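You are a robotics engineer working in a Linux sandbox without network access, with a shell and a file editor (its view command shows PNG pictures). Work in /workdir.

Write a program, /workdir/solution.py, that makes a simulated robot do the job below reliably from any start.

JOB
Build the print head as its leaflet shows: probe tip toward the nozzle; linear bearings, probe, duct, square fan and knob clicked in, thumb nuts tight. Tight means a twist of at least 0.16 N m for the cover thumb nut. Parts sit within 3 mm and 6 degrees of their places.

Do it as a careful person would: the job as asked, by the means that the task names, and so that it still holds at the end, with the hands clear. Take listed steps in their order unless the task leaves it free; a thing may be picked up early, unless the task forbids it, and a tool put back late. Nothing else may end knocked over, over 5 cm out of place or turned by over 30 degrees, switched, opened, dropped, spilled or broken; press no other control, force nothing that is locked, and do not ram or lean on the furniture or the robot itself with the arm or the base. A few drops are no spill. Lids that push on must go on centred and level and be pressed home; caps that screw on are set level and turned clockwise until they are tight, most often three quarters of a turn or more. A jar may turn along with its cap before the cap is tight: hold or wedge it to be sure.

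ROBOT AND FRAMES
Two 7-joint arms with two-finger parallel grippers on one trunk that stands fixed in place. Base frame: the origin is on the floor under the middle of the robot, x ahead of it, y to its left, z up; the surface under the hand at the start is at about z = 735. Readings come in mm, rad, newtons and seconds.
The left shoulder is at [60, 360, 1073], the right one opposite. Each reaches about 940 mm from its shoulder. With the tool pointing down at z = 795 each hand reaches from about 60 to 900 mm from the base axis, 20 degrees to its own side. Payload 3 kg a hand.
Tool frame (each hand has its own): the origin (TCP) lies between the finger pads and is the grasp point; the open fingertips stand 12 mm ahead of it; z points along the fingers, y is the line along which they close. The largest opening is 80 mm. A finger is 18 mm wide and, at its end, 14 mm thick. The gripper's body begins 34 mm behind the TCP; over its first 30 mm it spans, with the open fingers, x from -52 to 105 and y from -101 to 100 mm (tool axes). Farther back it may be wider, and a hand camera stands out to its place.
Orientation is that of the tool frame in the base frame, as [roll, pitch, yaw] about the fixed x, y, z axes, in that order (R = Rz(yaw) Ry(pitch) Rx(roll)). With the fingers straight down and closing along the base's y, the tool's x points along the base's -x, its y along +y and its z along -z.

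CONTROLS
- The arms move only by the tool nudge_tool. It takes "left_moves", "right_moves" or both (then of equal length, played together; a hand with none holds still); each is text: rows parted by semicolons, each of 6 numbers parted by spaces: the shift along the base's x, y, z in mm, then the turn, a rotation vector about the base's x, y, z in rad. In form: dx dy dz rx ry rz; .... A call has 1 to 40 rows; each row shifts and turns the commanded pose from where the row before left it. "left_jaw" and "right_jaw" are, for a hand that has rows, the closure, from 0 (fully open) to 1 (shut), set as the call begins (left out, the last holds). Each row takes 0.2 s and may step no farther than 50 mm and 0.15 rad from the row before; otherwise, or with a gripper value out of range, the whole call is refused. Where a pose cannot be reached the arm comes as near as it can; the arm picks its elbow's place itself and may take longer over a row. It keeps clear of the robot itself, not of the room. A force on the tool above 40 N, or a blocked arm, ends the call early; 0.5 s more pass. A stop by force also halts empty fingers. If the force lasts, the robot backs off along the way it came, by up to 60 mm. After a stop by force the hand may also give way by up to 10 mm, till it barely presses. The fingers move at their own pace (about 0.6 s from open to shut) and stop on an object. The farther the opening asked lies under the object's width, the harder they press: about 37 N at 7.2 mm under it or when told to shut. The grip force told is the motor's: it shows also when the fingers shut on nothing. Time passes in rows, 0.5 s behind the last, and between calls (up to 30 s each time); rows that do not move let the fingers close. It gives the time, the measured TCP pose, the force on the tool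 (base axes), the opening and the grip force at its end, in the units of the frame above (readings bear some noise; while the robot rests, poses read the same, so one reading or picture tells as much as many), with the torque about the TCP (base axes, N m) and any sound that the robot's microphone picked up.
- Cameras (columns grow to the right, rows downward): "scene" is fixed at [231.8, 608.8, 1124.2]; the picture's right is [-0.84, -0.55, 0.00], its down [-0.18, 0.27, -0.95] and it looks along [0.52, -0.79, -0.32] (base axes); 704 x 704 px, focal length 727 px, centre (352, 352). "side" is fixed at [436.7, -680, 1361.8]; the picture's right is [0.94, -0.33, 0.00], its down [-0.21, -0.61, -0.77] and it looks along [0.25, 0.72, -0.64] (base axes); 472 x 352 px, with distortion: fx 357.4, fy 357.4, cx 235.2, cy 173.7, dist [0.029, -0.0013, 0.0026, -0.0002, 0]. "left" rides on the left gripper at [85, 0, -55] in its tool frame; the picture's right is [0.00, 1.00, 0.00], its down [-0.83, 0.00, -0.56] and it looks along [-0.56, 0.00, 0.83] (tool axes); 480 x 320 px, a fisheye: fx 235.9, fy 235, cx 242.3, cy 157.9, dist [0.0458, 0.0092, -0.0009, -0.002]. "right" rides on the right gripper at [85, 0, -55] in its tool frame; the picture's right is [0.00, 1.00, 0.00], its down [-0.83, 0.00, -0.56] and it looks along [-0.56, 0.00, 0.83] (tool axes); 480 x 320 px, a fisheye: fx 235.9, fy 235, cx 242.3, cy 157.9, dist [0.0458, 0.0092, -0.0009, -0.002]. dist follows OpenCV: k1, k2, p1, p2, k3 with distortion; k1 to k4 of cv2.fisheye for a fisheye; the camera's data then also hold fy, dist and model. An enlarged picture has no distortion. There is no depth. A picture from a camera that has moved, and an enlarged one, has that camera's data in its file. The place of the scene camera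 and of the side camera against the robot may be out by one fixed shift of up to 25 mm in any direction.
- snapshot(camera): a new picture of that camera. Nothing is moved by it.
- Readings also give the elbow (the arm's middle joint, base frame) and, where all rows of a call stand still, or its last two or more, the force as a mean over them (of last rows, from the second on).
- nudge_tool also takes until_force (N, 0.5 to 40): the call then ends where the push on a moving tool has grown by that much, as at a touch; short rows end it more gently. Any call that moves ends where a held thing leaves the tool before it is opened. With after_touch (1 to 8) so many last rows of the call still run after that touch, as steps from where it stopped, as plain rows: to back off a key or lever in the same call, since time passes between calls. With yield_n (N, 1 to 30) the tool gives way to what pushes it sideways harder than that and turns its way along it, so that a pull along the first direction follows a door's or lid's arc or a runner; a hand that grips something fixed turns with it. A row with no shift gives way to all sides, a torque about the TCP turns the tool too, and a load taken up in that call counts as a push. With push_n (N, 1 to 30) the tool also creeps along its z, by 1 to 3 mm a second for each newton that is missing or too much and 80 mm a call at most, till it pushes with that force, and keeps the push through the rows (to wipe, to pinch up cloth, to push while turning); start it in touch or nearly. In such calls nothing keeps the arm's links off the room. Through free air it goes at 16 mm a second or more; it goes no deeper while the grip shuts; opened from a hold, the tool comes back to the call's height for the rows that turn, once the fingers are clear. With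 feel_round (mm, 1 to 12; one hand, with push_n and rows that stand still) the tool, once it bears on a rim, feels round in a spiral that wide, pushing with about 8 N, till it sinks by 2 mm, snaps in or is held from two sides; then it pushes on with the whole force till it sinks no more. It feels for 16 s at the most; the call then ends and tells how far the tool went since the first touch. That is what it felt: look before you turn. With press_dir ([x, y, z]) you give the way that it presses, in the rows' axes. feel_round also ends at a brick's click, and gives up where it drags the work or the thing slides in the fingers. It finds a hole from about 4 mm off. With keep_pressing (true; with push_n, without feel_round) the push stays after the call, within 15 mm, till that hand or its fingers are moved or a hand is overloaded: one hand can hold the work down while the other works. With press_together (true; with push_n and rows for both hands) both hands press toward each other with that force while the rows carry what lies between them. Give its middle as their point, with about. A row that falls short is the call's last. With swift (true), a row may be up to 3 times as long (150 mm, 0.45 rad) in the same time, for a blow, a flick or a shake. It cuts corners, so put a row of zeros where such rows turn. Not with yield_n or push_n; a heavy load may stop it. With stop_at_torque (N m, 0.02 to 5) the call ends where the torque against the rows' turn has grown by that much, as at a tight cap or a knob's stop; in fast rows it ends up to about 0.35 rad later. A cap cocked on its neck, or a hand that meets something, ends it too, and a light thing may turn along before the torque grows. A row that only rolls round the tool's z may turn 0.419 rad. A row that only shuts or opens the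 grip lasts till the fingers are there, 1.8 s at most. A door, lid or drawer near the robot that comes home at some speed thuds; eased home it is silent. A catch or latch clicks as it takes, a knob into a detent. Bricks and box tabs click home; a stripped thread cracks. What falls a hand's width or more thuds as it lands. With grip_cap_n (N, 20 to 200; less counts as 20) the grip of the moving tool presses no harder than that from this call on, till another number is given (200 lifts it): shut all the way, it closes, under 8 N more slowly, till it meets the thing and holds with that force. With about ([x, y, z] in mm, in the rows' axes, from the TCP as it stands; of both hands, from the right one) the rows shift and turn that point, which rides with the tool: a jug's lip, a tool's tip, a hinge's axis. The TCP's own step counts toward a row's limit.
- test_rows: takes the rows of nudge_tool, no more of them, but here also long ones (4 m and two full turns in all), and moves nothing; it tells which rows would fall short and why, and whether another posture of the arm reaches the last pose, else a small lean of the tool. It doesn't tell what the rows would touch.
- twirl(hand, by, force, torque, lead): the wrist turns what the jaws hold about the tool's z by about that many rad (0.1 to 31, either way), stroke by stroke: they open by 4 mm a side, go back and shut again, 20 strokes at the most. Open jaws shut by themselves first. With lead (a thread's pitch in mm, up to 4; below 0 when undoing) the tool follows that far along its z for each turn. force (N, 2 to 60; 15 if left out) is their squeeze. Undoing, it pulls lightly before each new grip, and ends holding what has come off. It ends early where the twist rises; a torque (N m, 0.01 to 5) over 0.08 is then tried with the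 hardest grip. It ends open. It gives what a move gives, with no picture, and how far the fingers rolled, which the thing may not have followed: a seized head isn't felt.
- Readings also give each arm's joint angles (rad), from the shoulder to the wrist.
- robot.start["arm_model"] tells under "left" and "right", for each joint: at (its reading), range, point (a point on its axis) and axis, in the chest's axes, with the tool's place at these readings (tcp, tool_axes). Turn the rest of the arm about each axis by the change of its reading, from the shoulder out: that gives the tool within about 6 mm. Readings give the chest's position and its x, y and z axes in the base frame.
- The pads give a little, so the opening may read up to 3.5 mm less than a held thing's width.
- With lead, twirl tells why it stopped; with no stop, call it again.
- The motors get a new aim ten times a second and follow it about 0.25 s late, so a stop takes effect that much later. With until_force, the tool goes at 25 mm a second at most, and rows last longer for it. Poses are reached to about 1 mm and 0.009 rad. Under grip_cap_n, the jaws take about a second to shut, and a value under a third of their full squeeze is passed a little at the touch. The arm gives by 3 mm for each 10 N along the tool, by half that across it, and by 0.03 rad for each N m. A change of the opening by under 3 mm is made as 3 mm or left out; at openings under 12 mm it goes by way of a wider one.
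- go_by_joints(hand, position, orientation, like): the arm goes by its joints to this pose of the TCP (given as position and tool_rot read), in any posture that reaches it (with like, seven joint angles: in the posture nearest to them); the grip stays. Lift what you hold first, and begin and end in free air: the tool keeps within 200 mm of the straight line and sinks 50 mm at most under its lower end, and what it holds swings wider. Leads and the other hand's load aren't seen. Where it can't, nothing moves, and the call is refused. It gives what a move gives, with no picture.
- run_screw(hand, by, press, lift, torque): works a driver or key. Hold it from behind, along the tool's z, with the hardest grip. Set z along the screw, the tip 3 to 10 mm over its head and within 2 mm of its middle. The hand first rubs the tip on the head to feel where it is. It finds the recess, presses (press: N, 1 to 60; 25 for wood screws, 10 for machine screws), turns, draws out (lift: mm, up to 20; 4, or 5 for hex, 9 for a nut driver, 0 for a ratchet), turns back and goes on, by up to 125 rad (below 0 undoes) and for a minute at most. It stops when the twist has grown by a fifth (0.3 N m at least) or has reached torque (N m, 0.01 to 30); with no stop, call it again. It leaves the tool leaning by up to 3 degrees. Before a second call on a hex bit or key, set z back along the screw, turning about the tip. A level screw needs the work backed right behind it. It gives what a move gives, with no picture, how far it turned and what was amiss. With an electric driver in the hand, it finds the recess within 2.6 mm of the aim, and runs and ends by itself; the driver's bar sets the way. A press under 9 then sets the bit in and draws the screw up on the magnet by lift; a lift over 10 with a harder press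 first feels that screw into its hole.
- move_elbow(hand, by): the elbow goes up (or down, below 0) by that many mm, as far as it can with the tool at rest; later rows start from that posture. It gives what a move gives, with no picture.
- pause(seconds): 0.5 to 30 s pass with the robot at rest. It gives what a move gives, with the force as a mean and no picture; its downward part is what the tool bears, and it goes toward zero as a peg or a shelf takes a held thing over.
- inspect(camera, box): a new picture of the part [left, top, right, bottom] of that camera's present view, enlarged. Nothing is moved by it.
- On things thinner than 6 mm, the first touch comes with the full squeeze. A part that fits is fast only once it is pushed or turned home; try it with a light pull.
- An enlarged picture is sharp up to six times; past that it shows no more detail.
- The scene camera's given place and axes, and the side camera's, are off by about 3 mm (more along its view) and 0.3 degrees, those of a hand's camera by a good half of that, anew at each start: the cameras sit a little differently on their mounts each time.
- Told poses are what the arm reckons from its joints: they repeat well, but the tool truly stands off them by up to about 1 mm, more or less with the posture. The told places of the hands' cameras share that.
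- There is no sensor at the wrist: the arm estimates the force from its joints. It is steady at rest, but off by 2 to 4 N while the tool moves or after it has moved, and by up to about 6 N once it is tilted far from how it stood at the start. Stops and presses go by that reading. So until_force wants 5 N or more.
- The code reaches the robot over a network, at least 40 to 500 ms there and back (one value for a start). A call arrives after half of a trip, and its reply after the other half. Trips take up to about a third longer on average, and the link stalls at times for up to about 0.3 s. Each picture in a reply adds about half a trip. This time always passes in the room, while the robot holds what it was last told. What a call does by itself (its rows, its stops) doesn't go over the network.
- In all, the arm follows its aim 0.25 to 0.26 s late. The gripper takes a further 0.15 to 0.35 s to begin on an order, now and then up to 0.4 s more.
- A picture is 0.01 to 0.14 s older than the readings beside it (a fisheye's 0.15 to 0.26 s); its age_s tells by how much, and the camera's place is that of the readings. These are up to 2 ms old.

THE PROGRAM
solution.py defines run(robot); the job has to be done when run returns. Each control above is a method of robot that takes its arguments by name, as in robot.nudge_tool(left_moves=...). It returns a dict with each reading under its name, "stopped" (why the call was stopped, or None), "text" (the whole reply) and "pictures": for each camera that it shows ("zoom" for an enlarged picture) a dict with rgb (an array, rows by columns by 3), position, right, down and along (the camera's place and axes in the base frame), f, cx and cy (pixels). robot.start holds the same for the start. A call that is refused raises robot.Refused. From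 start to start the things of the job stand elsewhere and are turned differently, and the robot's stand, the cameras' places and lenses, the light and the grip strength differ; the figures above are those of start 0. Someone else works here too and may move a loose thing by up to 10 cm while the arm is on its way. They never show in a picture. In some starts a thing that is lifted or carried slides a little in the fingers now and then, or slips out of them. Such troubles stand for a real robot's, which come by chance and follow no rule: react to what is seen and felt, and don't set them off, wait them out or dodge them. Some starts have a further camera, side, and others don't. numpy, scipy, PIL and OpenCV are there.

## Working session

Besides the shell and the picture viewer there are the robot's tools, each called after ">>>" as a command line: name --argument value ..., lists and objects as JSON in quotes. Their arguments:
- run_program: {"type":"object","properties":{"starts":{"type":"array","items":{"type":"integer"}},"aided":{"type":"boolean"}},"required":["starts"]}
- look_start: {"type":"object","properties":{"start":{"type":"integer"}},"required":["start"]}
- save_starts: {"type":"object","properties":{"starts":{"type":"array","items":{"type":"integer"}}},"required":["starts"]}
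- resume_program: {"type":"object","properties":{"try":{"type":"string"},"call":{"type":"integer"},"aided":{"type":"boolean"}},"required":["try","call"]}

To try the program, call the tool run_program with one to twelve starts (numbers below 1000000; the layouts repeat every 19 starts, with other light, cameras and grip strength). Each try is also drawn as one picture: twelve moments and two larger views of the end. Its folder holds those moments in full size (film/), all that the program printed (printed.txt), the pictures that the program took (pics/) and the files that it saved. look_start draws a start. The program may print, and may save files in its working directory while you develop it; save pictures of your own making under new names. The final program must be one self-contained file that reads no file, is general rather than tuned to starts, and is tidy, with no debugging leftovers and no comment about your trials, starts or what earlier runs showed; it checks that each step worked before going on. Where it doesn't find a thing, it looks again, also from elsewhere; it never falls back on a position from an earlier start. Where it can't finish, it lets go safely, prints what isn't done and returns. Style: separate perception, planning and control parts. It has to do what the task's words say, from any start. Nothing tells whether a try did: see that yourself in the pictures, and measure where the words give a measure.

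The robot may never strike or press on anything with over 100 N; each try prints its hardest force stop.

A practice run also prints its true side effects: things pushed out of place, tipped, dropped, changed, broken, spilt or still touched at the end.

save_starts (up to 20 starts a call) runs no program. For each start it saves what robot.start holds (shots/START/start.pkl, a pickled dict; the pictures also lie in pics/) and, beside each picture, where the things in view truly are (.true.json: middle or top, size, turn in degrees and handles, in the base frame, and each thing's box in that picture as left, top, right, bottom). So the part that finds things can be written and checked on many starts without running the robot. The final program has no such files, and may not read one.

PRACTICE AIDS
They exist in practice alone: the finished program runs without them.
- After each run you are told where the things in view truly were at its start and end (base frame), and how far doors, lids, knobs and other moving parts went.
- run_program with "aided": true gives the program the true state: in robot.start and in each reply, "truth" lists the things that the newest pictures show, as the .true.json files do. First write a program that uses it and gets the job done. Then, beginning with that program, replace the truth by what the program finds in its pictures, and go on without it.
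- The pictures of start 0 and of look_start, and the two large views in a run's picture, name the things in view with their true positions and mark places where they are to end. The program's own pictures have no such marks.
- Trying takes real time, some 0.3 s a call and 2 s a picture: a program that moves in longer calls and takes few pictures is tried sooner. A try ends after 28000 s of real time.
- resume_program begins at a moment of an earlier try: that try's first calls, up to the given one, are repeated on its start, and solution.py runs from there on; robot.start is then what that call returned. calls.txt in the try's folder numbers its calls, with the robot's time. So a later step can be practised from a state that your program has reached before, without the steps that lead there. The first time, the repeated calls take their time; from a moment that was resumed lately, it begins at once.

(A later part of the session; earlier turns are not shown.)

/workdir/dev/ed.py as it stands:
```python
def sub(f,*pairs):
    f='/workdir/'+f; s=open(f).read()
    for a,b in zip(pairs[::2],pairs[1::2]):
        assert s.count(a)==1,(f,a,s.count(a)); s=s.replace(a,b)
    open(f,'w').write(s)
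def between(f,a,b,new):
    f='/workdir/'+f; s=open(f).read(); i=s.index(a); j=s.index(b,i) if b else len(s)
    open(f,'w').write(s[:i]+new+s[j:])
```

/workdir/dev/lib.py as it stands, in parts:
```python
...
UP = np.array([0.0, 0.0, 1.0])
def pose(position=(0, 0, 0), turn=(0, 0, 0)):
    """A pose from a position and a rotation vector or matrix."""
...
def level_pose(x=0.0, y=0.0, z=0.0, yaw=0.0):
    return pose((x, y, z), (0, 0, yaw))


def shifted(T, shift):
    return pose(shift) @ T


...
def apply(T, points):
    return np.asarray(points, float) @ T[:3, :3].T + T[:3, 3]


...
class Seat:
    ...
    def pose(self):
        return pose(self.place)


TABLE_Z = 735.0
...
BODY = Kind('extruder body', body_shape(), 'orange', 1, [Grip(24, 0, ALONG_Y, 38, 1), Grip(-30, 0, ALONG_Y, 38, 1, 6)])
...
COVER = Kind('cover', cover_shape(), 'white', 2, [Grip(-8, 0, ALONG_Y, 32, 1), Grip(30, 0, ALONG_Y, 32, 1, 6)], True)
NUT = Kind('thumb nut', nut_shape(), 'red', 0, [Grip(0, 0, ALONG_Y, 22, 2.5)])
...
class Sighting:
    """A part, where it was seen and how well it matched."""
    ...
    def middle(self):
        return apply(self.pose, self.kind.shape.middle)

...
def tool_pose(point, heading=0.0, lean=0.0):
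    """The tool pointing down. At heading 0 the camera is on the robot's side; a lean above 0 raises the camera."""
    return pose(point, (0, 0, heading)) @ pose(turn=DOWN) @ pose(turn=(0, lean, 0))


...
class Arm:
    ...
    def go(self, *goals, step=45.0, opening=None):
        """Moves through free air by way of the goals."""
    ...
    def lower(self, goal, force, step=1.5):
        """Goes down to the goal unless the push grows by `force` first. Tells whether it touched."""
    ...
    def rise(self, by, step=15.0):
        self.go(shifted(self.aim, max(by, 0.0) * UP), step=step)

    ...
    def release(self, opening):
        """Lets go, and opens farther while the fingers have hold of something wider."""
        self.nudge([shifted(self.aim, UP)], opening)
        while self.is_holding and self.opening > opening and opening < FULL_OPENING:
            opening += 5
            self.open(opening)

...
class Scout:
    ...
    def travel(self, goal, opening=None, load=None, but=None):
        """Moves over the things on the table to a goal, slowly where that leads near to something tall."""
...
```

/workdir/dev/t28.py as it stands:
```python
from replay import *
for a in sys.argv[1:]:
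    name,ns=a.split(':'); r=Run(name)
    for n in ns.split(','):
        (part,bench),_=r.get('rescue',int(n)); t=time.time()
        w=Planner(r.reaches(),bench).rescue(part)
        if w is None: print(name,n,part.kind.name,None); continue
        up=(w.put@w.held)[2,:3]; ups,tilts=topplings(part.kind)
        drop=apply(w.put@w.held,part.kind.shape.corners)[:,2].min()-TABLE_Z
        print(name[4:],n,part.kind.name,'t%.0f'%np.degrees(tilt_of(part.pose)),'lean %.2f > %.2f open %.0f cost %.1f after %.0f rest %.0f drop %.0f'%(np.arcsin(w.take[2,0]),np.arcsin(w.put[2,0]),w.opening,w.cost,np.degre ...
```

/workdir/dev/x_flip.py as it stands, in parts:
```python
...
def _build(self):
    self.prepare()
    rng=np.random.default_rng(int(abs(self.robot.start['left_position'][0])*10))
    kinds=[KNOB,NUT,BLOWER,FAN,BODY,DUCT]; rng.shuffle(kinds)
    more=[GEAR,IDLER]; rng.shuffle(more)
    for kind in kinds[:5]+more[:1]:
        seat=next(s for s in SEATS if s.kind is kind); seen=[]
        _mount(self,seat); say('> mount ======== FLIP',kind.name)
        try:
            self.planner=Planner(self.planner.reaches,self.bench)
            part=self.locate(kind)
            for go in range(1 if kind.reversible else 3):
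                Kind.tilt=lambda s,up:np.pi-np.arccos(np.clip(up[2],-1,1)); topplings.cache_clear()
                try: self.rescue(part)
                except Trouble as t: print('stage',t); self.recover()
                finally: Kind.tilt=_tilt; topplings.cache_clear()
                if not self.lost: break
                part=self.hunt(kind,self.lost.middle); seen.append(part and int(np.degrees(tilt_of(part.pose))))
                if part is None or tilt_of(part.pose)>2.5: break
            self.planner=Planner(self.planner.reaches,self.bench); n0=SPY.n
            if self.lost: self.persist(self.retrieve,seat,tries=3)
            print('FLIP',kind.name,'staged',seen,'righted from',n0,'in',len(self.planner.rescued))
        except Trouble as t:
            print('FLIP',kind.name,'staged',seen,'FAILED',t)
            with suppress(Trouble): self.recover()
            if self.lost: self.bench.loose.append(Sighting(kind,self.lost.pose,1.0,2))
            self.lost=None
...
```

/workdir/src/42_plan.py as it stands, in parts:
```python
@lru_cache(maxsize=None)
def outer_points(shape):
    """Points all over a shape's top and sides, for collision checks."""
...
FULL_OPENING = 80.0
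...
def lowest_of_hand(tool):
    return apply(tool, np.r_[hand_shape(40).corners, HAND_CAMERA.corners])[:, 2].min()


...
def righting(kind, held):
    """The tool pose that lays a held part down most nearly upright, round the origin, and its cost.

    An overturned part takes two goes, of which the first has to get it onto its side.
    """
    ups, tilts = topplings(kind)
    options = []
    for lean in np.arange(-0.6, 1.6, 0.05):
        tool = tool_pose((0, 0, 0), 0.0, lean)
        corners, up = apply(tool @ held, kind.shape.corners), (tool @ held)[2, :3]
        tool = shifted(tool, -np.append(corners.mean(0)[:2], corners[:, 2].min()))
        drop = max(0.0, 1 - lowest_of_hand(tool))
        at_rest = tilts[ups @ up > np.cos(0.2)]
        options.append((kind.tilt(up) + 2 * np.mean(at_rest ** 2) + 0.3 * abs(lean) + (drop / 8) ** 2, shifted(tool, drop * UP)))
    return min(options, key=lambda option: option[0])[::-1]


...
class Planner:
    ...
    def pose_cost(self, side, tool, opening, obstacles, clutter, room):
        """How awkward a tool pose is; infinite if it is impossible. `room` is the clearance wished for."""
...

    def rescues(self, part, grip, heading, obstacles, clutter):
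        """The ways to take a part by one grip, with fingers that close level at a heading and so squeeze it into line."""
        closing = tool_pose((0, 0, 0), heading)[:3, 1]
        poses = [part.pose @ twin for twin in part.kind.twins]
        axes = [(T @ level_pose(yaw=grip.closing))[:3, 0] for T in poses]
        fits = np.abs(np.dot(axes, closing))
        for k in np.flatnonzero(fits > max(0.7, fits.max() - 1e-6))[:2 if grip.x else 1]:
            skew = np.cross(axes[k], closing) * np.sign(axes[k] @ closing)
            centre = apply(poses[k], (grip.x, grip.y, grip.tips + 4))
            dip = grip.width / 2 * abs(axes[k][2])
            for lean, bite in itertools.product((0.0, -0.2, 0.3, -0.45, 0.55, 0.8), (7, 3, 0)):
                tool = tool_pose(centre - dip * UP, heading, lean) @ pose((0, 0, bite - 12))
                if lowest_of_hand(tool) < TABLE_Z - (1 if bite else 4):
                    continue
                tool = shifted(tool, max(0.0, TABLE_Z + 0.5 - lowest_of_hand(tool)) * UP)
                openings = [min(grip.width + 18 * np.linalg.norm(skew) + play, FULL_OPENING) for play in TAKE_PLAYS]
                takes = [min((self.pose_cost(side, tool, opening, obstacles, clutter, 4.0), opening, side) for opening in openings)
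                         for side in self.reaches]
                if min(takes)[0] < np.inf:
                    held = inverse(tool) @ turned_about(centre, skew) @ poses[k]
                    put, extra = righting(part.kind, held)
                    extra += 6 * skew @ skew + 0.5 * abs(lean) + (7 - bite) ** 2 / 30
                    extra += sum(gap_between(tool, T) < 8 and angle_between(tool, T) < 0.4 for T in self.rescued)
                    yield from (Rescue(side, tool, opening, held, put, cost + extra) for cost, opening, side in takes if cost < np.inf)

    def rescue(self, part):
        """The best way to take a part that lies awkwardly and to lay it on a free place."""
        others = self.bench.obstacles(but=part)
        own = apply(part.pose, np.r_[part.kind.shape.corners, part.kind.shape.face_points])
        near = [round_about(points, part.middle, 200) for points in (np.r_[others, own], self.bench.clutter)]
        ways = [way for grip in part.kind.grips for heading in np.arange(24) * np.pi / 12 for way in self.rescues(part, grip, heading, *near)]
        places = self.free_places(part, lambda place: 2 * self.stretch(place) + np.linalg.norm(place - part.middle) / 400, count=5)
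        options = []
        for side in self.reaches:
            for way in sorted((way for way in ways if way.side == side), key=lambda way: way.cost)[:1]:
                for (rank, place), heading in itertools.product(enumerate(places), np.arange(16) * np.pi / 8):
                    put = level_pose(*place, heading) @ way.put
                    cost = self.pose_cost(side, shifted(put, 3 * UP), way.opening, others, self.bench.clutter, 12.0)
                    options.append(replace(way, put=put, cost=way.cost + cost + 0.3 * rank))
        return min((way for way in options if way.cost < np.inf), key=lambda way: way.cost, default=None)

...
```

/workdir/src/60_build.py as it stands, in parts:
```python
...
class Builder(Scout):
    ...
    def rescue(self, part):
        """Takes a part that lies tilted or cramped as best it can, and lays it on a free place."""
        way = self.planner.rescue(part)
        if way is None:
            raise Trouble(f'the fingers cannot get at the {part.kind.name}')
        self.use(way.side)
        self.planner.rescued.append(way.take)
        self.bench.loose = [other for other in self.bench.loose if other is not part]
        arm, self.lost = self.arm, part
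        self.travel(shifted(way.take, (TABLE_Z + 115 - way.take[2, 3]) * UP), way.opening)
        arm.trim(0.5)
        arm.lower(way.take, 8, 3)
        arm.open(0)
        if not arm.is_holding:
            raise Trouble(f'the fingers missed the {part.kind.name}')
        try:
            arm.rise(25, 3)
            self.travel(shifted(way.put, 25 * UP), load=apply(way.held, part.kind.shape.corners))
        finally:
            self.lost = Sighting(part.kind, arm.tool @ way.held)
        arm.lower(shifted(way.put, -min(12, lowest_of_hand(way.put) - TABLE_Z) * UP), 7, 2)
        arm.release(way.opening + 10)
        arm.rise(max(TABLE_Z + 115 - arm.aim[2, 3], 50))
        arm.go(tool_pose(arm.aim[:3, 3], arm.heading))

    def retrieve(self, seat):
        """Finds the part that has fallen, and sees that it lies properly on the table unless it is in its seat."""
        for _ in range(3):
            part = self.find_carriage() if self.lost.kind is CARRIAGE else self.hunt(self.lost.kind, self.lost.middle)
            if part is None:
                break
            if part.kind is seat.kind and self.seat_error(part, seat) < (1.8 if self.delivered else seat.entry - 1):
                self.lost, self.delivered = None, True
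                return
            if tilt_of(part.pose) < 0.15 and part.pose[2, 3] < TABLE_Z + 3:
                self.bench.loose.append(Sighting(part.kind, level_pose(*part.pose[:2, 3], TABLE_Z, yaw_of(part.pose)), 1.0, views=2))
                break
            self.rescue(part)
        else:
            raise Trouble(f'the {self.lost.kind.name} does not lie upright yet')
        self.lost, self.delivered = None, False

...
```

```bash
cd /workdir/dev && python3 - <<'E'
from ed import *
between('src/60_build.py','''        try:
            arm.rise(25, 3)''','    def retrieve','''        arm.rise(25, 3)
        for put in (way.put, way.take):
            try:
                self.travel(shifted(put, 25 * UP), load=apply(way.held, part.kind.shape.corners))
                break
            except FellShort:
                self.planner.missed.append((arm.side, put))
            finally:
                self.lost = Sighting(part.kind, arm.tool @ way.held)
        arm.lower(shifted(put, -min(12, lowest_of_hand(put) - TABLE_Z) * UP), 7, 2)
        arm.release(way.opening + 10)
        with suppress(FellShort):
            arm.go(drawn_back(arm.aim), step=10)
        arm.rise(max(TABLE_Z + 125 - arm.aim[2, 3], 30))
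        arm.go(tool_pose(arm.aim[:3, 3], arm.heading))

''')
sub('src/42_plan.py',"""    for lean in np.arange(-0.6, 1.6, 0.05):
        tool = tool_pose((0, 0, 0), 0.0, lean)
""","""    for lean, aside in [(lean, 0.0) for lean in np.arange(-0.6, 1.31, 0.05)] + [(0.0, -0.35), (0.0, 0.35)]:
        tool = tool_pose((0, 0, 0), 0.0, lean) @ pose(turn=(aside, 0, 0))
""","0.3 * abs(lean) + (drop","0.3 * abs(lean) + abs(aside) + (drop",
"@lru_cache(maxsize=None)\ndef topplings",'''def drawn_back(tool):
    return shifted(tool @ pose((0, 0, -45)), 10 * UP)


def pinches(kind):
    """The middle, closing direction and width of each of a part's grips. A long plate may also be taken by its faces."""
    faces = [((24, 0, 3.4), UP, 7)] if kind.shape.high[0] > FULL_OPENING / 2 else []
    return [((grip.x, grip.y, grip.tips + 4), level_pose(yaw=grip.closing)[:3, 0], grip.width) for grip in kind.grips] + faces


@lru_cache(maxsize=None)
def topplings''',
"def rescues(self, part, grip, heading, obstacles, clutter):","def rescues(self, part, middle, axis, width, heading, obstacles, clutter):",
"The ways to take a part by one grip,","The ways to take a part by one pinch,",
"axes = [(T @ level_pose(yaw=grip.closing))[:3, 0] for T in poses]","axes = [T[:3, :3] @ axis for T in poses]",
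"[:2 if grip.x else 1]","[:2 if middle[0] else 1]",
"apply(poses[k], (grip.x, grip.y, grip.tips + 4))","apply(poses[k], middle)",
"dip = grip.width / 2","dip = width / 2","min(grip.width + 18","min(width + 18",
"""        ways = [way for grip in part.kind.grips for heading in np.arange(24) * np.pi / 12 for way in self.rescues(part, grip, heading, *near)]
""","""        ways = [way for pinch in pinches(part.kind) for heading in np.arange(24) * np.pi / 12
                for way in self.rescues(part, *pinch, heading, *near)]
""",
"cost = self.pose_cost(side, shifted(put, 3 * UP), way.opening, others, self.bench.clutter, 12.0)",
"""cost = max(self.pose_cost(side, T, way.opening, others, self.bench.clutter, 12.0)
                               for T in (shifted(put, 3 * UP), drawn_back(put)))""")
sub('dev/x_flip.py',"kinds[:5]+more[:1]","[BODY,COVER,BODY,NUT]")
E
cd ..; dev/build.sh dev/x_log.py dev/x_flip.py; cd dev; python3 t28.py 030_start8:646 030_start4:433,458,483 2>&1 | cut -c1-200
```

```text
start8 646 extruder body t89 lean 0.00 > 0.00 open 21 cost 3.0 after 70 rest 30 drop 0 [0.   0.94 0.34] 1s
start4 433 extruder body t179 lean -0.45 > 1.30 open 54 cost 4.0 after 80 rest 29 drop -0 [ 0.98 -0.    0.18] 3s
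start4 458 extruder body t180 lean -0.45 > 1.30 open 55 cost 5.5 after 80 rest 15 drop 0 [-0.98  0.    0.18] 1s
start4 483 extruder body t139 lean -0.45 > 1.30 open 57 cost 7.1 after 73 rest 2 drop 0 [-0.96  0.01  0.29] 1s
```

```bash
cd /workdir && tail -5 solution.py | cut -c1-100
```

```text
            print('FLIP',kind.name,'staged',seen,'FAILED',t)
            with suppress(Trouble): self.recover()
            if self.lost: self.bench.loose.append(Sighting(kind,self.lost.pose,1.0,2))
            self.lost=None
Builder.build=_build
```

>>> run_program --starts '[4,8]'

```text
start 4: the program ran to its end; ended at 1641 s after 542 calls; force stops 0; side effects: none; picture: runs/031_start4/film.png
truly, at the start (base frame, mm): head carriage middle [484.0, -4.0, 767.0], turned -93.0 degrees; extruder motor middle [507.0, 171.0, 763.0], turned 69.0 degrees; extruder body middle [516.0, 261.0, 744.0], turned 164.0 degrees; drive gear middle [561.0, 123.0, 742.0], turned 178.0 degrees; idler wheel middle [354.0, 19.0, 740.0], turned 5.0 degrees; extruder cover middle [378.0, 221.0, 738.0], turned -46.0 degrees; hot end middle [622.0, -9.0, 743.0], turned 104.0 degrees; round blower middle [583.0, -195.0, 742.0], turned 97.0 degrees; cover thumb nut middle [607.0, 188.0, 741.0], turned 125.0 degrees; cover thumb nut middle [603.0, 77.0, 741.0], turned 120.0 degrees; feed knob middle [362.0, -314.0, 740.0], turned 47.0 degrees; square fan middle [504.0, -288.0, 740.0], turned 157.0 degrees; air duct middle [444.0, -146.0, 746.0], turned -62.0 degrees; bed probe middle [341.0, -84.0, 741.0], turned -109.0 degrees; linear bearing middle [298.0, -254.0, 742.0], turned -5.0 degrees; linear bearing middle [303.0, 30.0, 742.0], turned -54.0 degrees
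truly, at the end (base frame, mm): head carriage middle [484.0, -4.0, 767.0], turned -93.0 degrees; extruder motor middle [507.0, 171.0, 763.0], turned 69.0 degrees; extruder body middle [313.0, 158.0, 744.0], turned -137.0 degrees; drive gear middle [561.0, 123.0, 742.0], turned 178.0 degrees; idler wheel middle [354.0, 19.0, 740.0], turned 5.0 degrees; extruder cover middle [347.0, 257.0, 738.0], turned 158.0 degrees; hot end middle [622.0, -9.0, 743.0], turned 104.0 degrees; round blower middle [583.0, -195.0, 742.0], turned 97.0 degrees; cover thumb nut middle [460.0, 261.0, 741.0], turned -155.0 degrees; cover thumb nut middle [603.0, 77.0, 741.0], turned 120.0 degrees; feed knob middle [362.0, -314.0, 740.0], turned 47.0 degrees; square fan middle [504.0, -288.0, 740.0], turned 157.0 degrees; air duct middle [444.0, -146.0, 746.0], turned -62.0 degrees; bed probe middle [341.0, -84.0, 741.0], turned -109.0 degrees; linear bearing middle [298.0, -254.0, 742.0], turned -5.0 degrees; linear bearing middle [303.0, 30.0, 742.0], turned -54.0 degrees
200 Trying again: the extruder body does not lie upright yet
287 Trying again: the extruder body does not lie upright yet
337 FLIP extruder body staged [99, 179] FAILED the fingers missed the extruder body
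355 stage the right hand fell short
395 FLIP cover staged [0] righted from 379 in 0
398 stage the fingers missed the extruder body
431 FLIP extruder body staged [176] righted from 416 in 0
540 FLIP thumb nut staged [2, 88, 179] righted from 523 in 0
542 Not mounted: probe, bearing, bearing, duct, blower, hot end, motor, extruder body, idler wheel, drive gear, cover, thumb nut, thumb nut, knob, square fan
real 1624 cpu 451

start 8: the program ran to its end; ended at 2423 s after 809 calls; force stops 1, the hardest at 40 N; side effects: none; picture: runs/031_start8/film.png
truly, at the start (base frame, mm): head carriage middle [492.0, 32.0, 767.0], turned 6.0 degrees; extruder motor middle [667.0, 165.0, 763.0], turned -27.0 degrees; extruder body middle [530.0, 231.0, 744.0], turned -141.0 degrees; drive gear middle [377.0, 263.0, 742.0], turned 9.0 degrees; idler wheel middle [411.0, 171.0, 740.0], turned 147.0 degrees; extruder cover middle [332.0, -5.0, 738.0], turned -38.0 degrees; hot end middle [575.0, -181.0, 743.0], turned -165.0 degrees; round blower middle [550.0, -296.0, 742.0], turned 45.0 degrees; cover thumb nut middle [448.0, 268.0, 741.0], turned 119.0 degrees; cover thumb nut middle [382.0, -79.0, 741.0], turned 166.0 degrees; feed knob middle [298.0, -215.0, 740.0], turned -56.0 degrees; square fan middle [389.0, -324.0, 740.0], turned -143.0 degrees; air duct middle [476.0, -186.0, 746.0], turned -88.0 degrees; bed probe middle [285.0, -154.0, 741.0], turned 125.0 degrees; linear bearing middle [676.0, -121.0, 742.0], turned 143.0 degrees; linear bearing middle [474.0, -346.0, 742.0], turned 147.0 degrees
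truly, at the end (base frame, mm): head carriage middle [492.0, 32.0, 767.0], turned 6.0 degrees; extruder motor middle [667.0, 165.0, 763.0], turned -27.0 degrees; extruder body middle [550.0, 206.0, 744.0], turned 67.0 degrees; drive gear middle [377.0, 263.0, 742.0], turned 9.0 degrees; idler wheel middle [411.0, 171.0, 740.0], turned 147.0 degrees; extruder cover middle [341.0, -2.0, 738.0], turned -69.0 degrees; hot end middle [575.0, -181.0, 743.0], turned -165.0 degrees; round blower middle [550.0, -296.0, 742.0], turned 45.0 degrees; cover thumb nut middle [448.0, 268.0, 741.0], turned 119.0 degrees; cover thumb nut middle [517.0, -96.0, 741.0], turned 154.0 degrees; feed knob middle [298.0, -215.0, 740.0], turned -56.0 degrees; square fan middle [389.0, -324.0, 740.0], turned -143.0 degrees; air duct middle [476.0, -186.0, 746.0], turned -88.0 degrees; bed probe middle [285.0, -154.0, 741.0], turned 125.0 degrees; linear bearing middle [676.0, -121.0, 742.0], turned 143.0 degrees; linear bearing middle [474.0, -346.0, 742.0], turned 147.0 degrees
71 stage the left hand stopped in row 21 (left hand): the held thing left the tool; the commanded pose is now the measured one
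170 Trying again: the extruder body does not lie upright yet
251 Trying again: the extruder body does not lie upright yet
331 FLIP extruder body staged [178] FAILED the extruder body does not lie upright yet
380 FLIP cover staged [0] righted from 362 in 0
384 stage the fingers missed the extruder body
481 Trying again: the extruder body does not lie upright yet
563 Trying again: the extruder body does not lie upright yet
653 FLIP extruder body staged [179] FAILED the extruder body does not lie upright yet
764 Trying again: the right hand stopped in row 9 (right hand): the held thing left the tool; the commanded pose is now the measured one
806 FLIP thumb nut staged [2, 48, 178] righted from 743 in 2
809 Not mounted: probe, bearing, bearing, duct, blower, hot end, motor, extruder body, idler wheel, drive gear, cover, thumb nut, thumb nut, knob, square fan
real 2385 cpu 709
```

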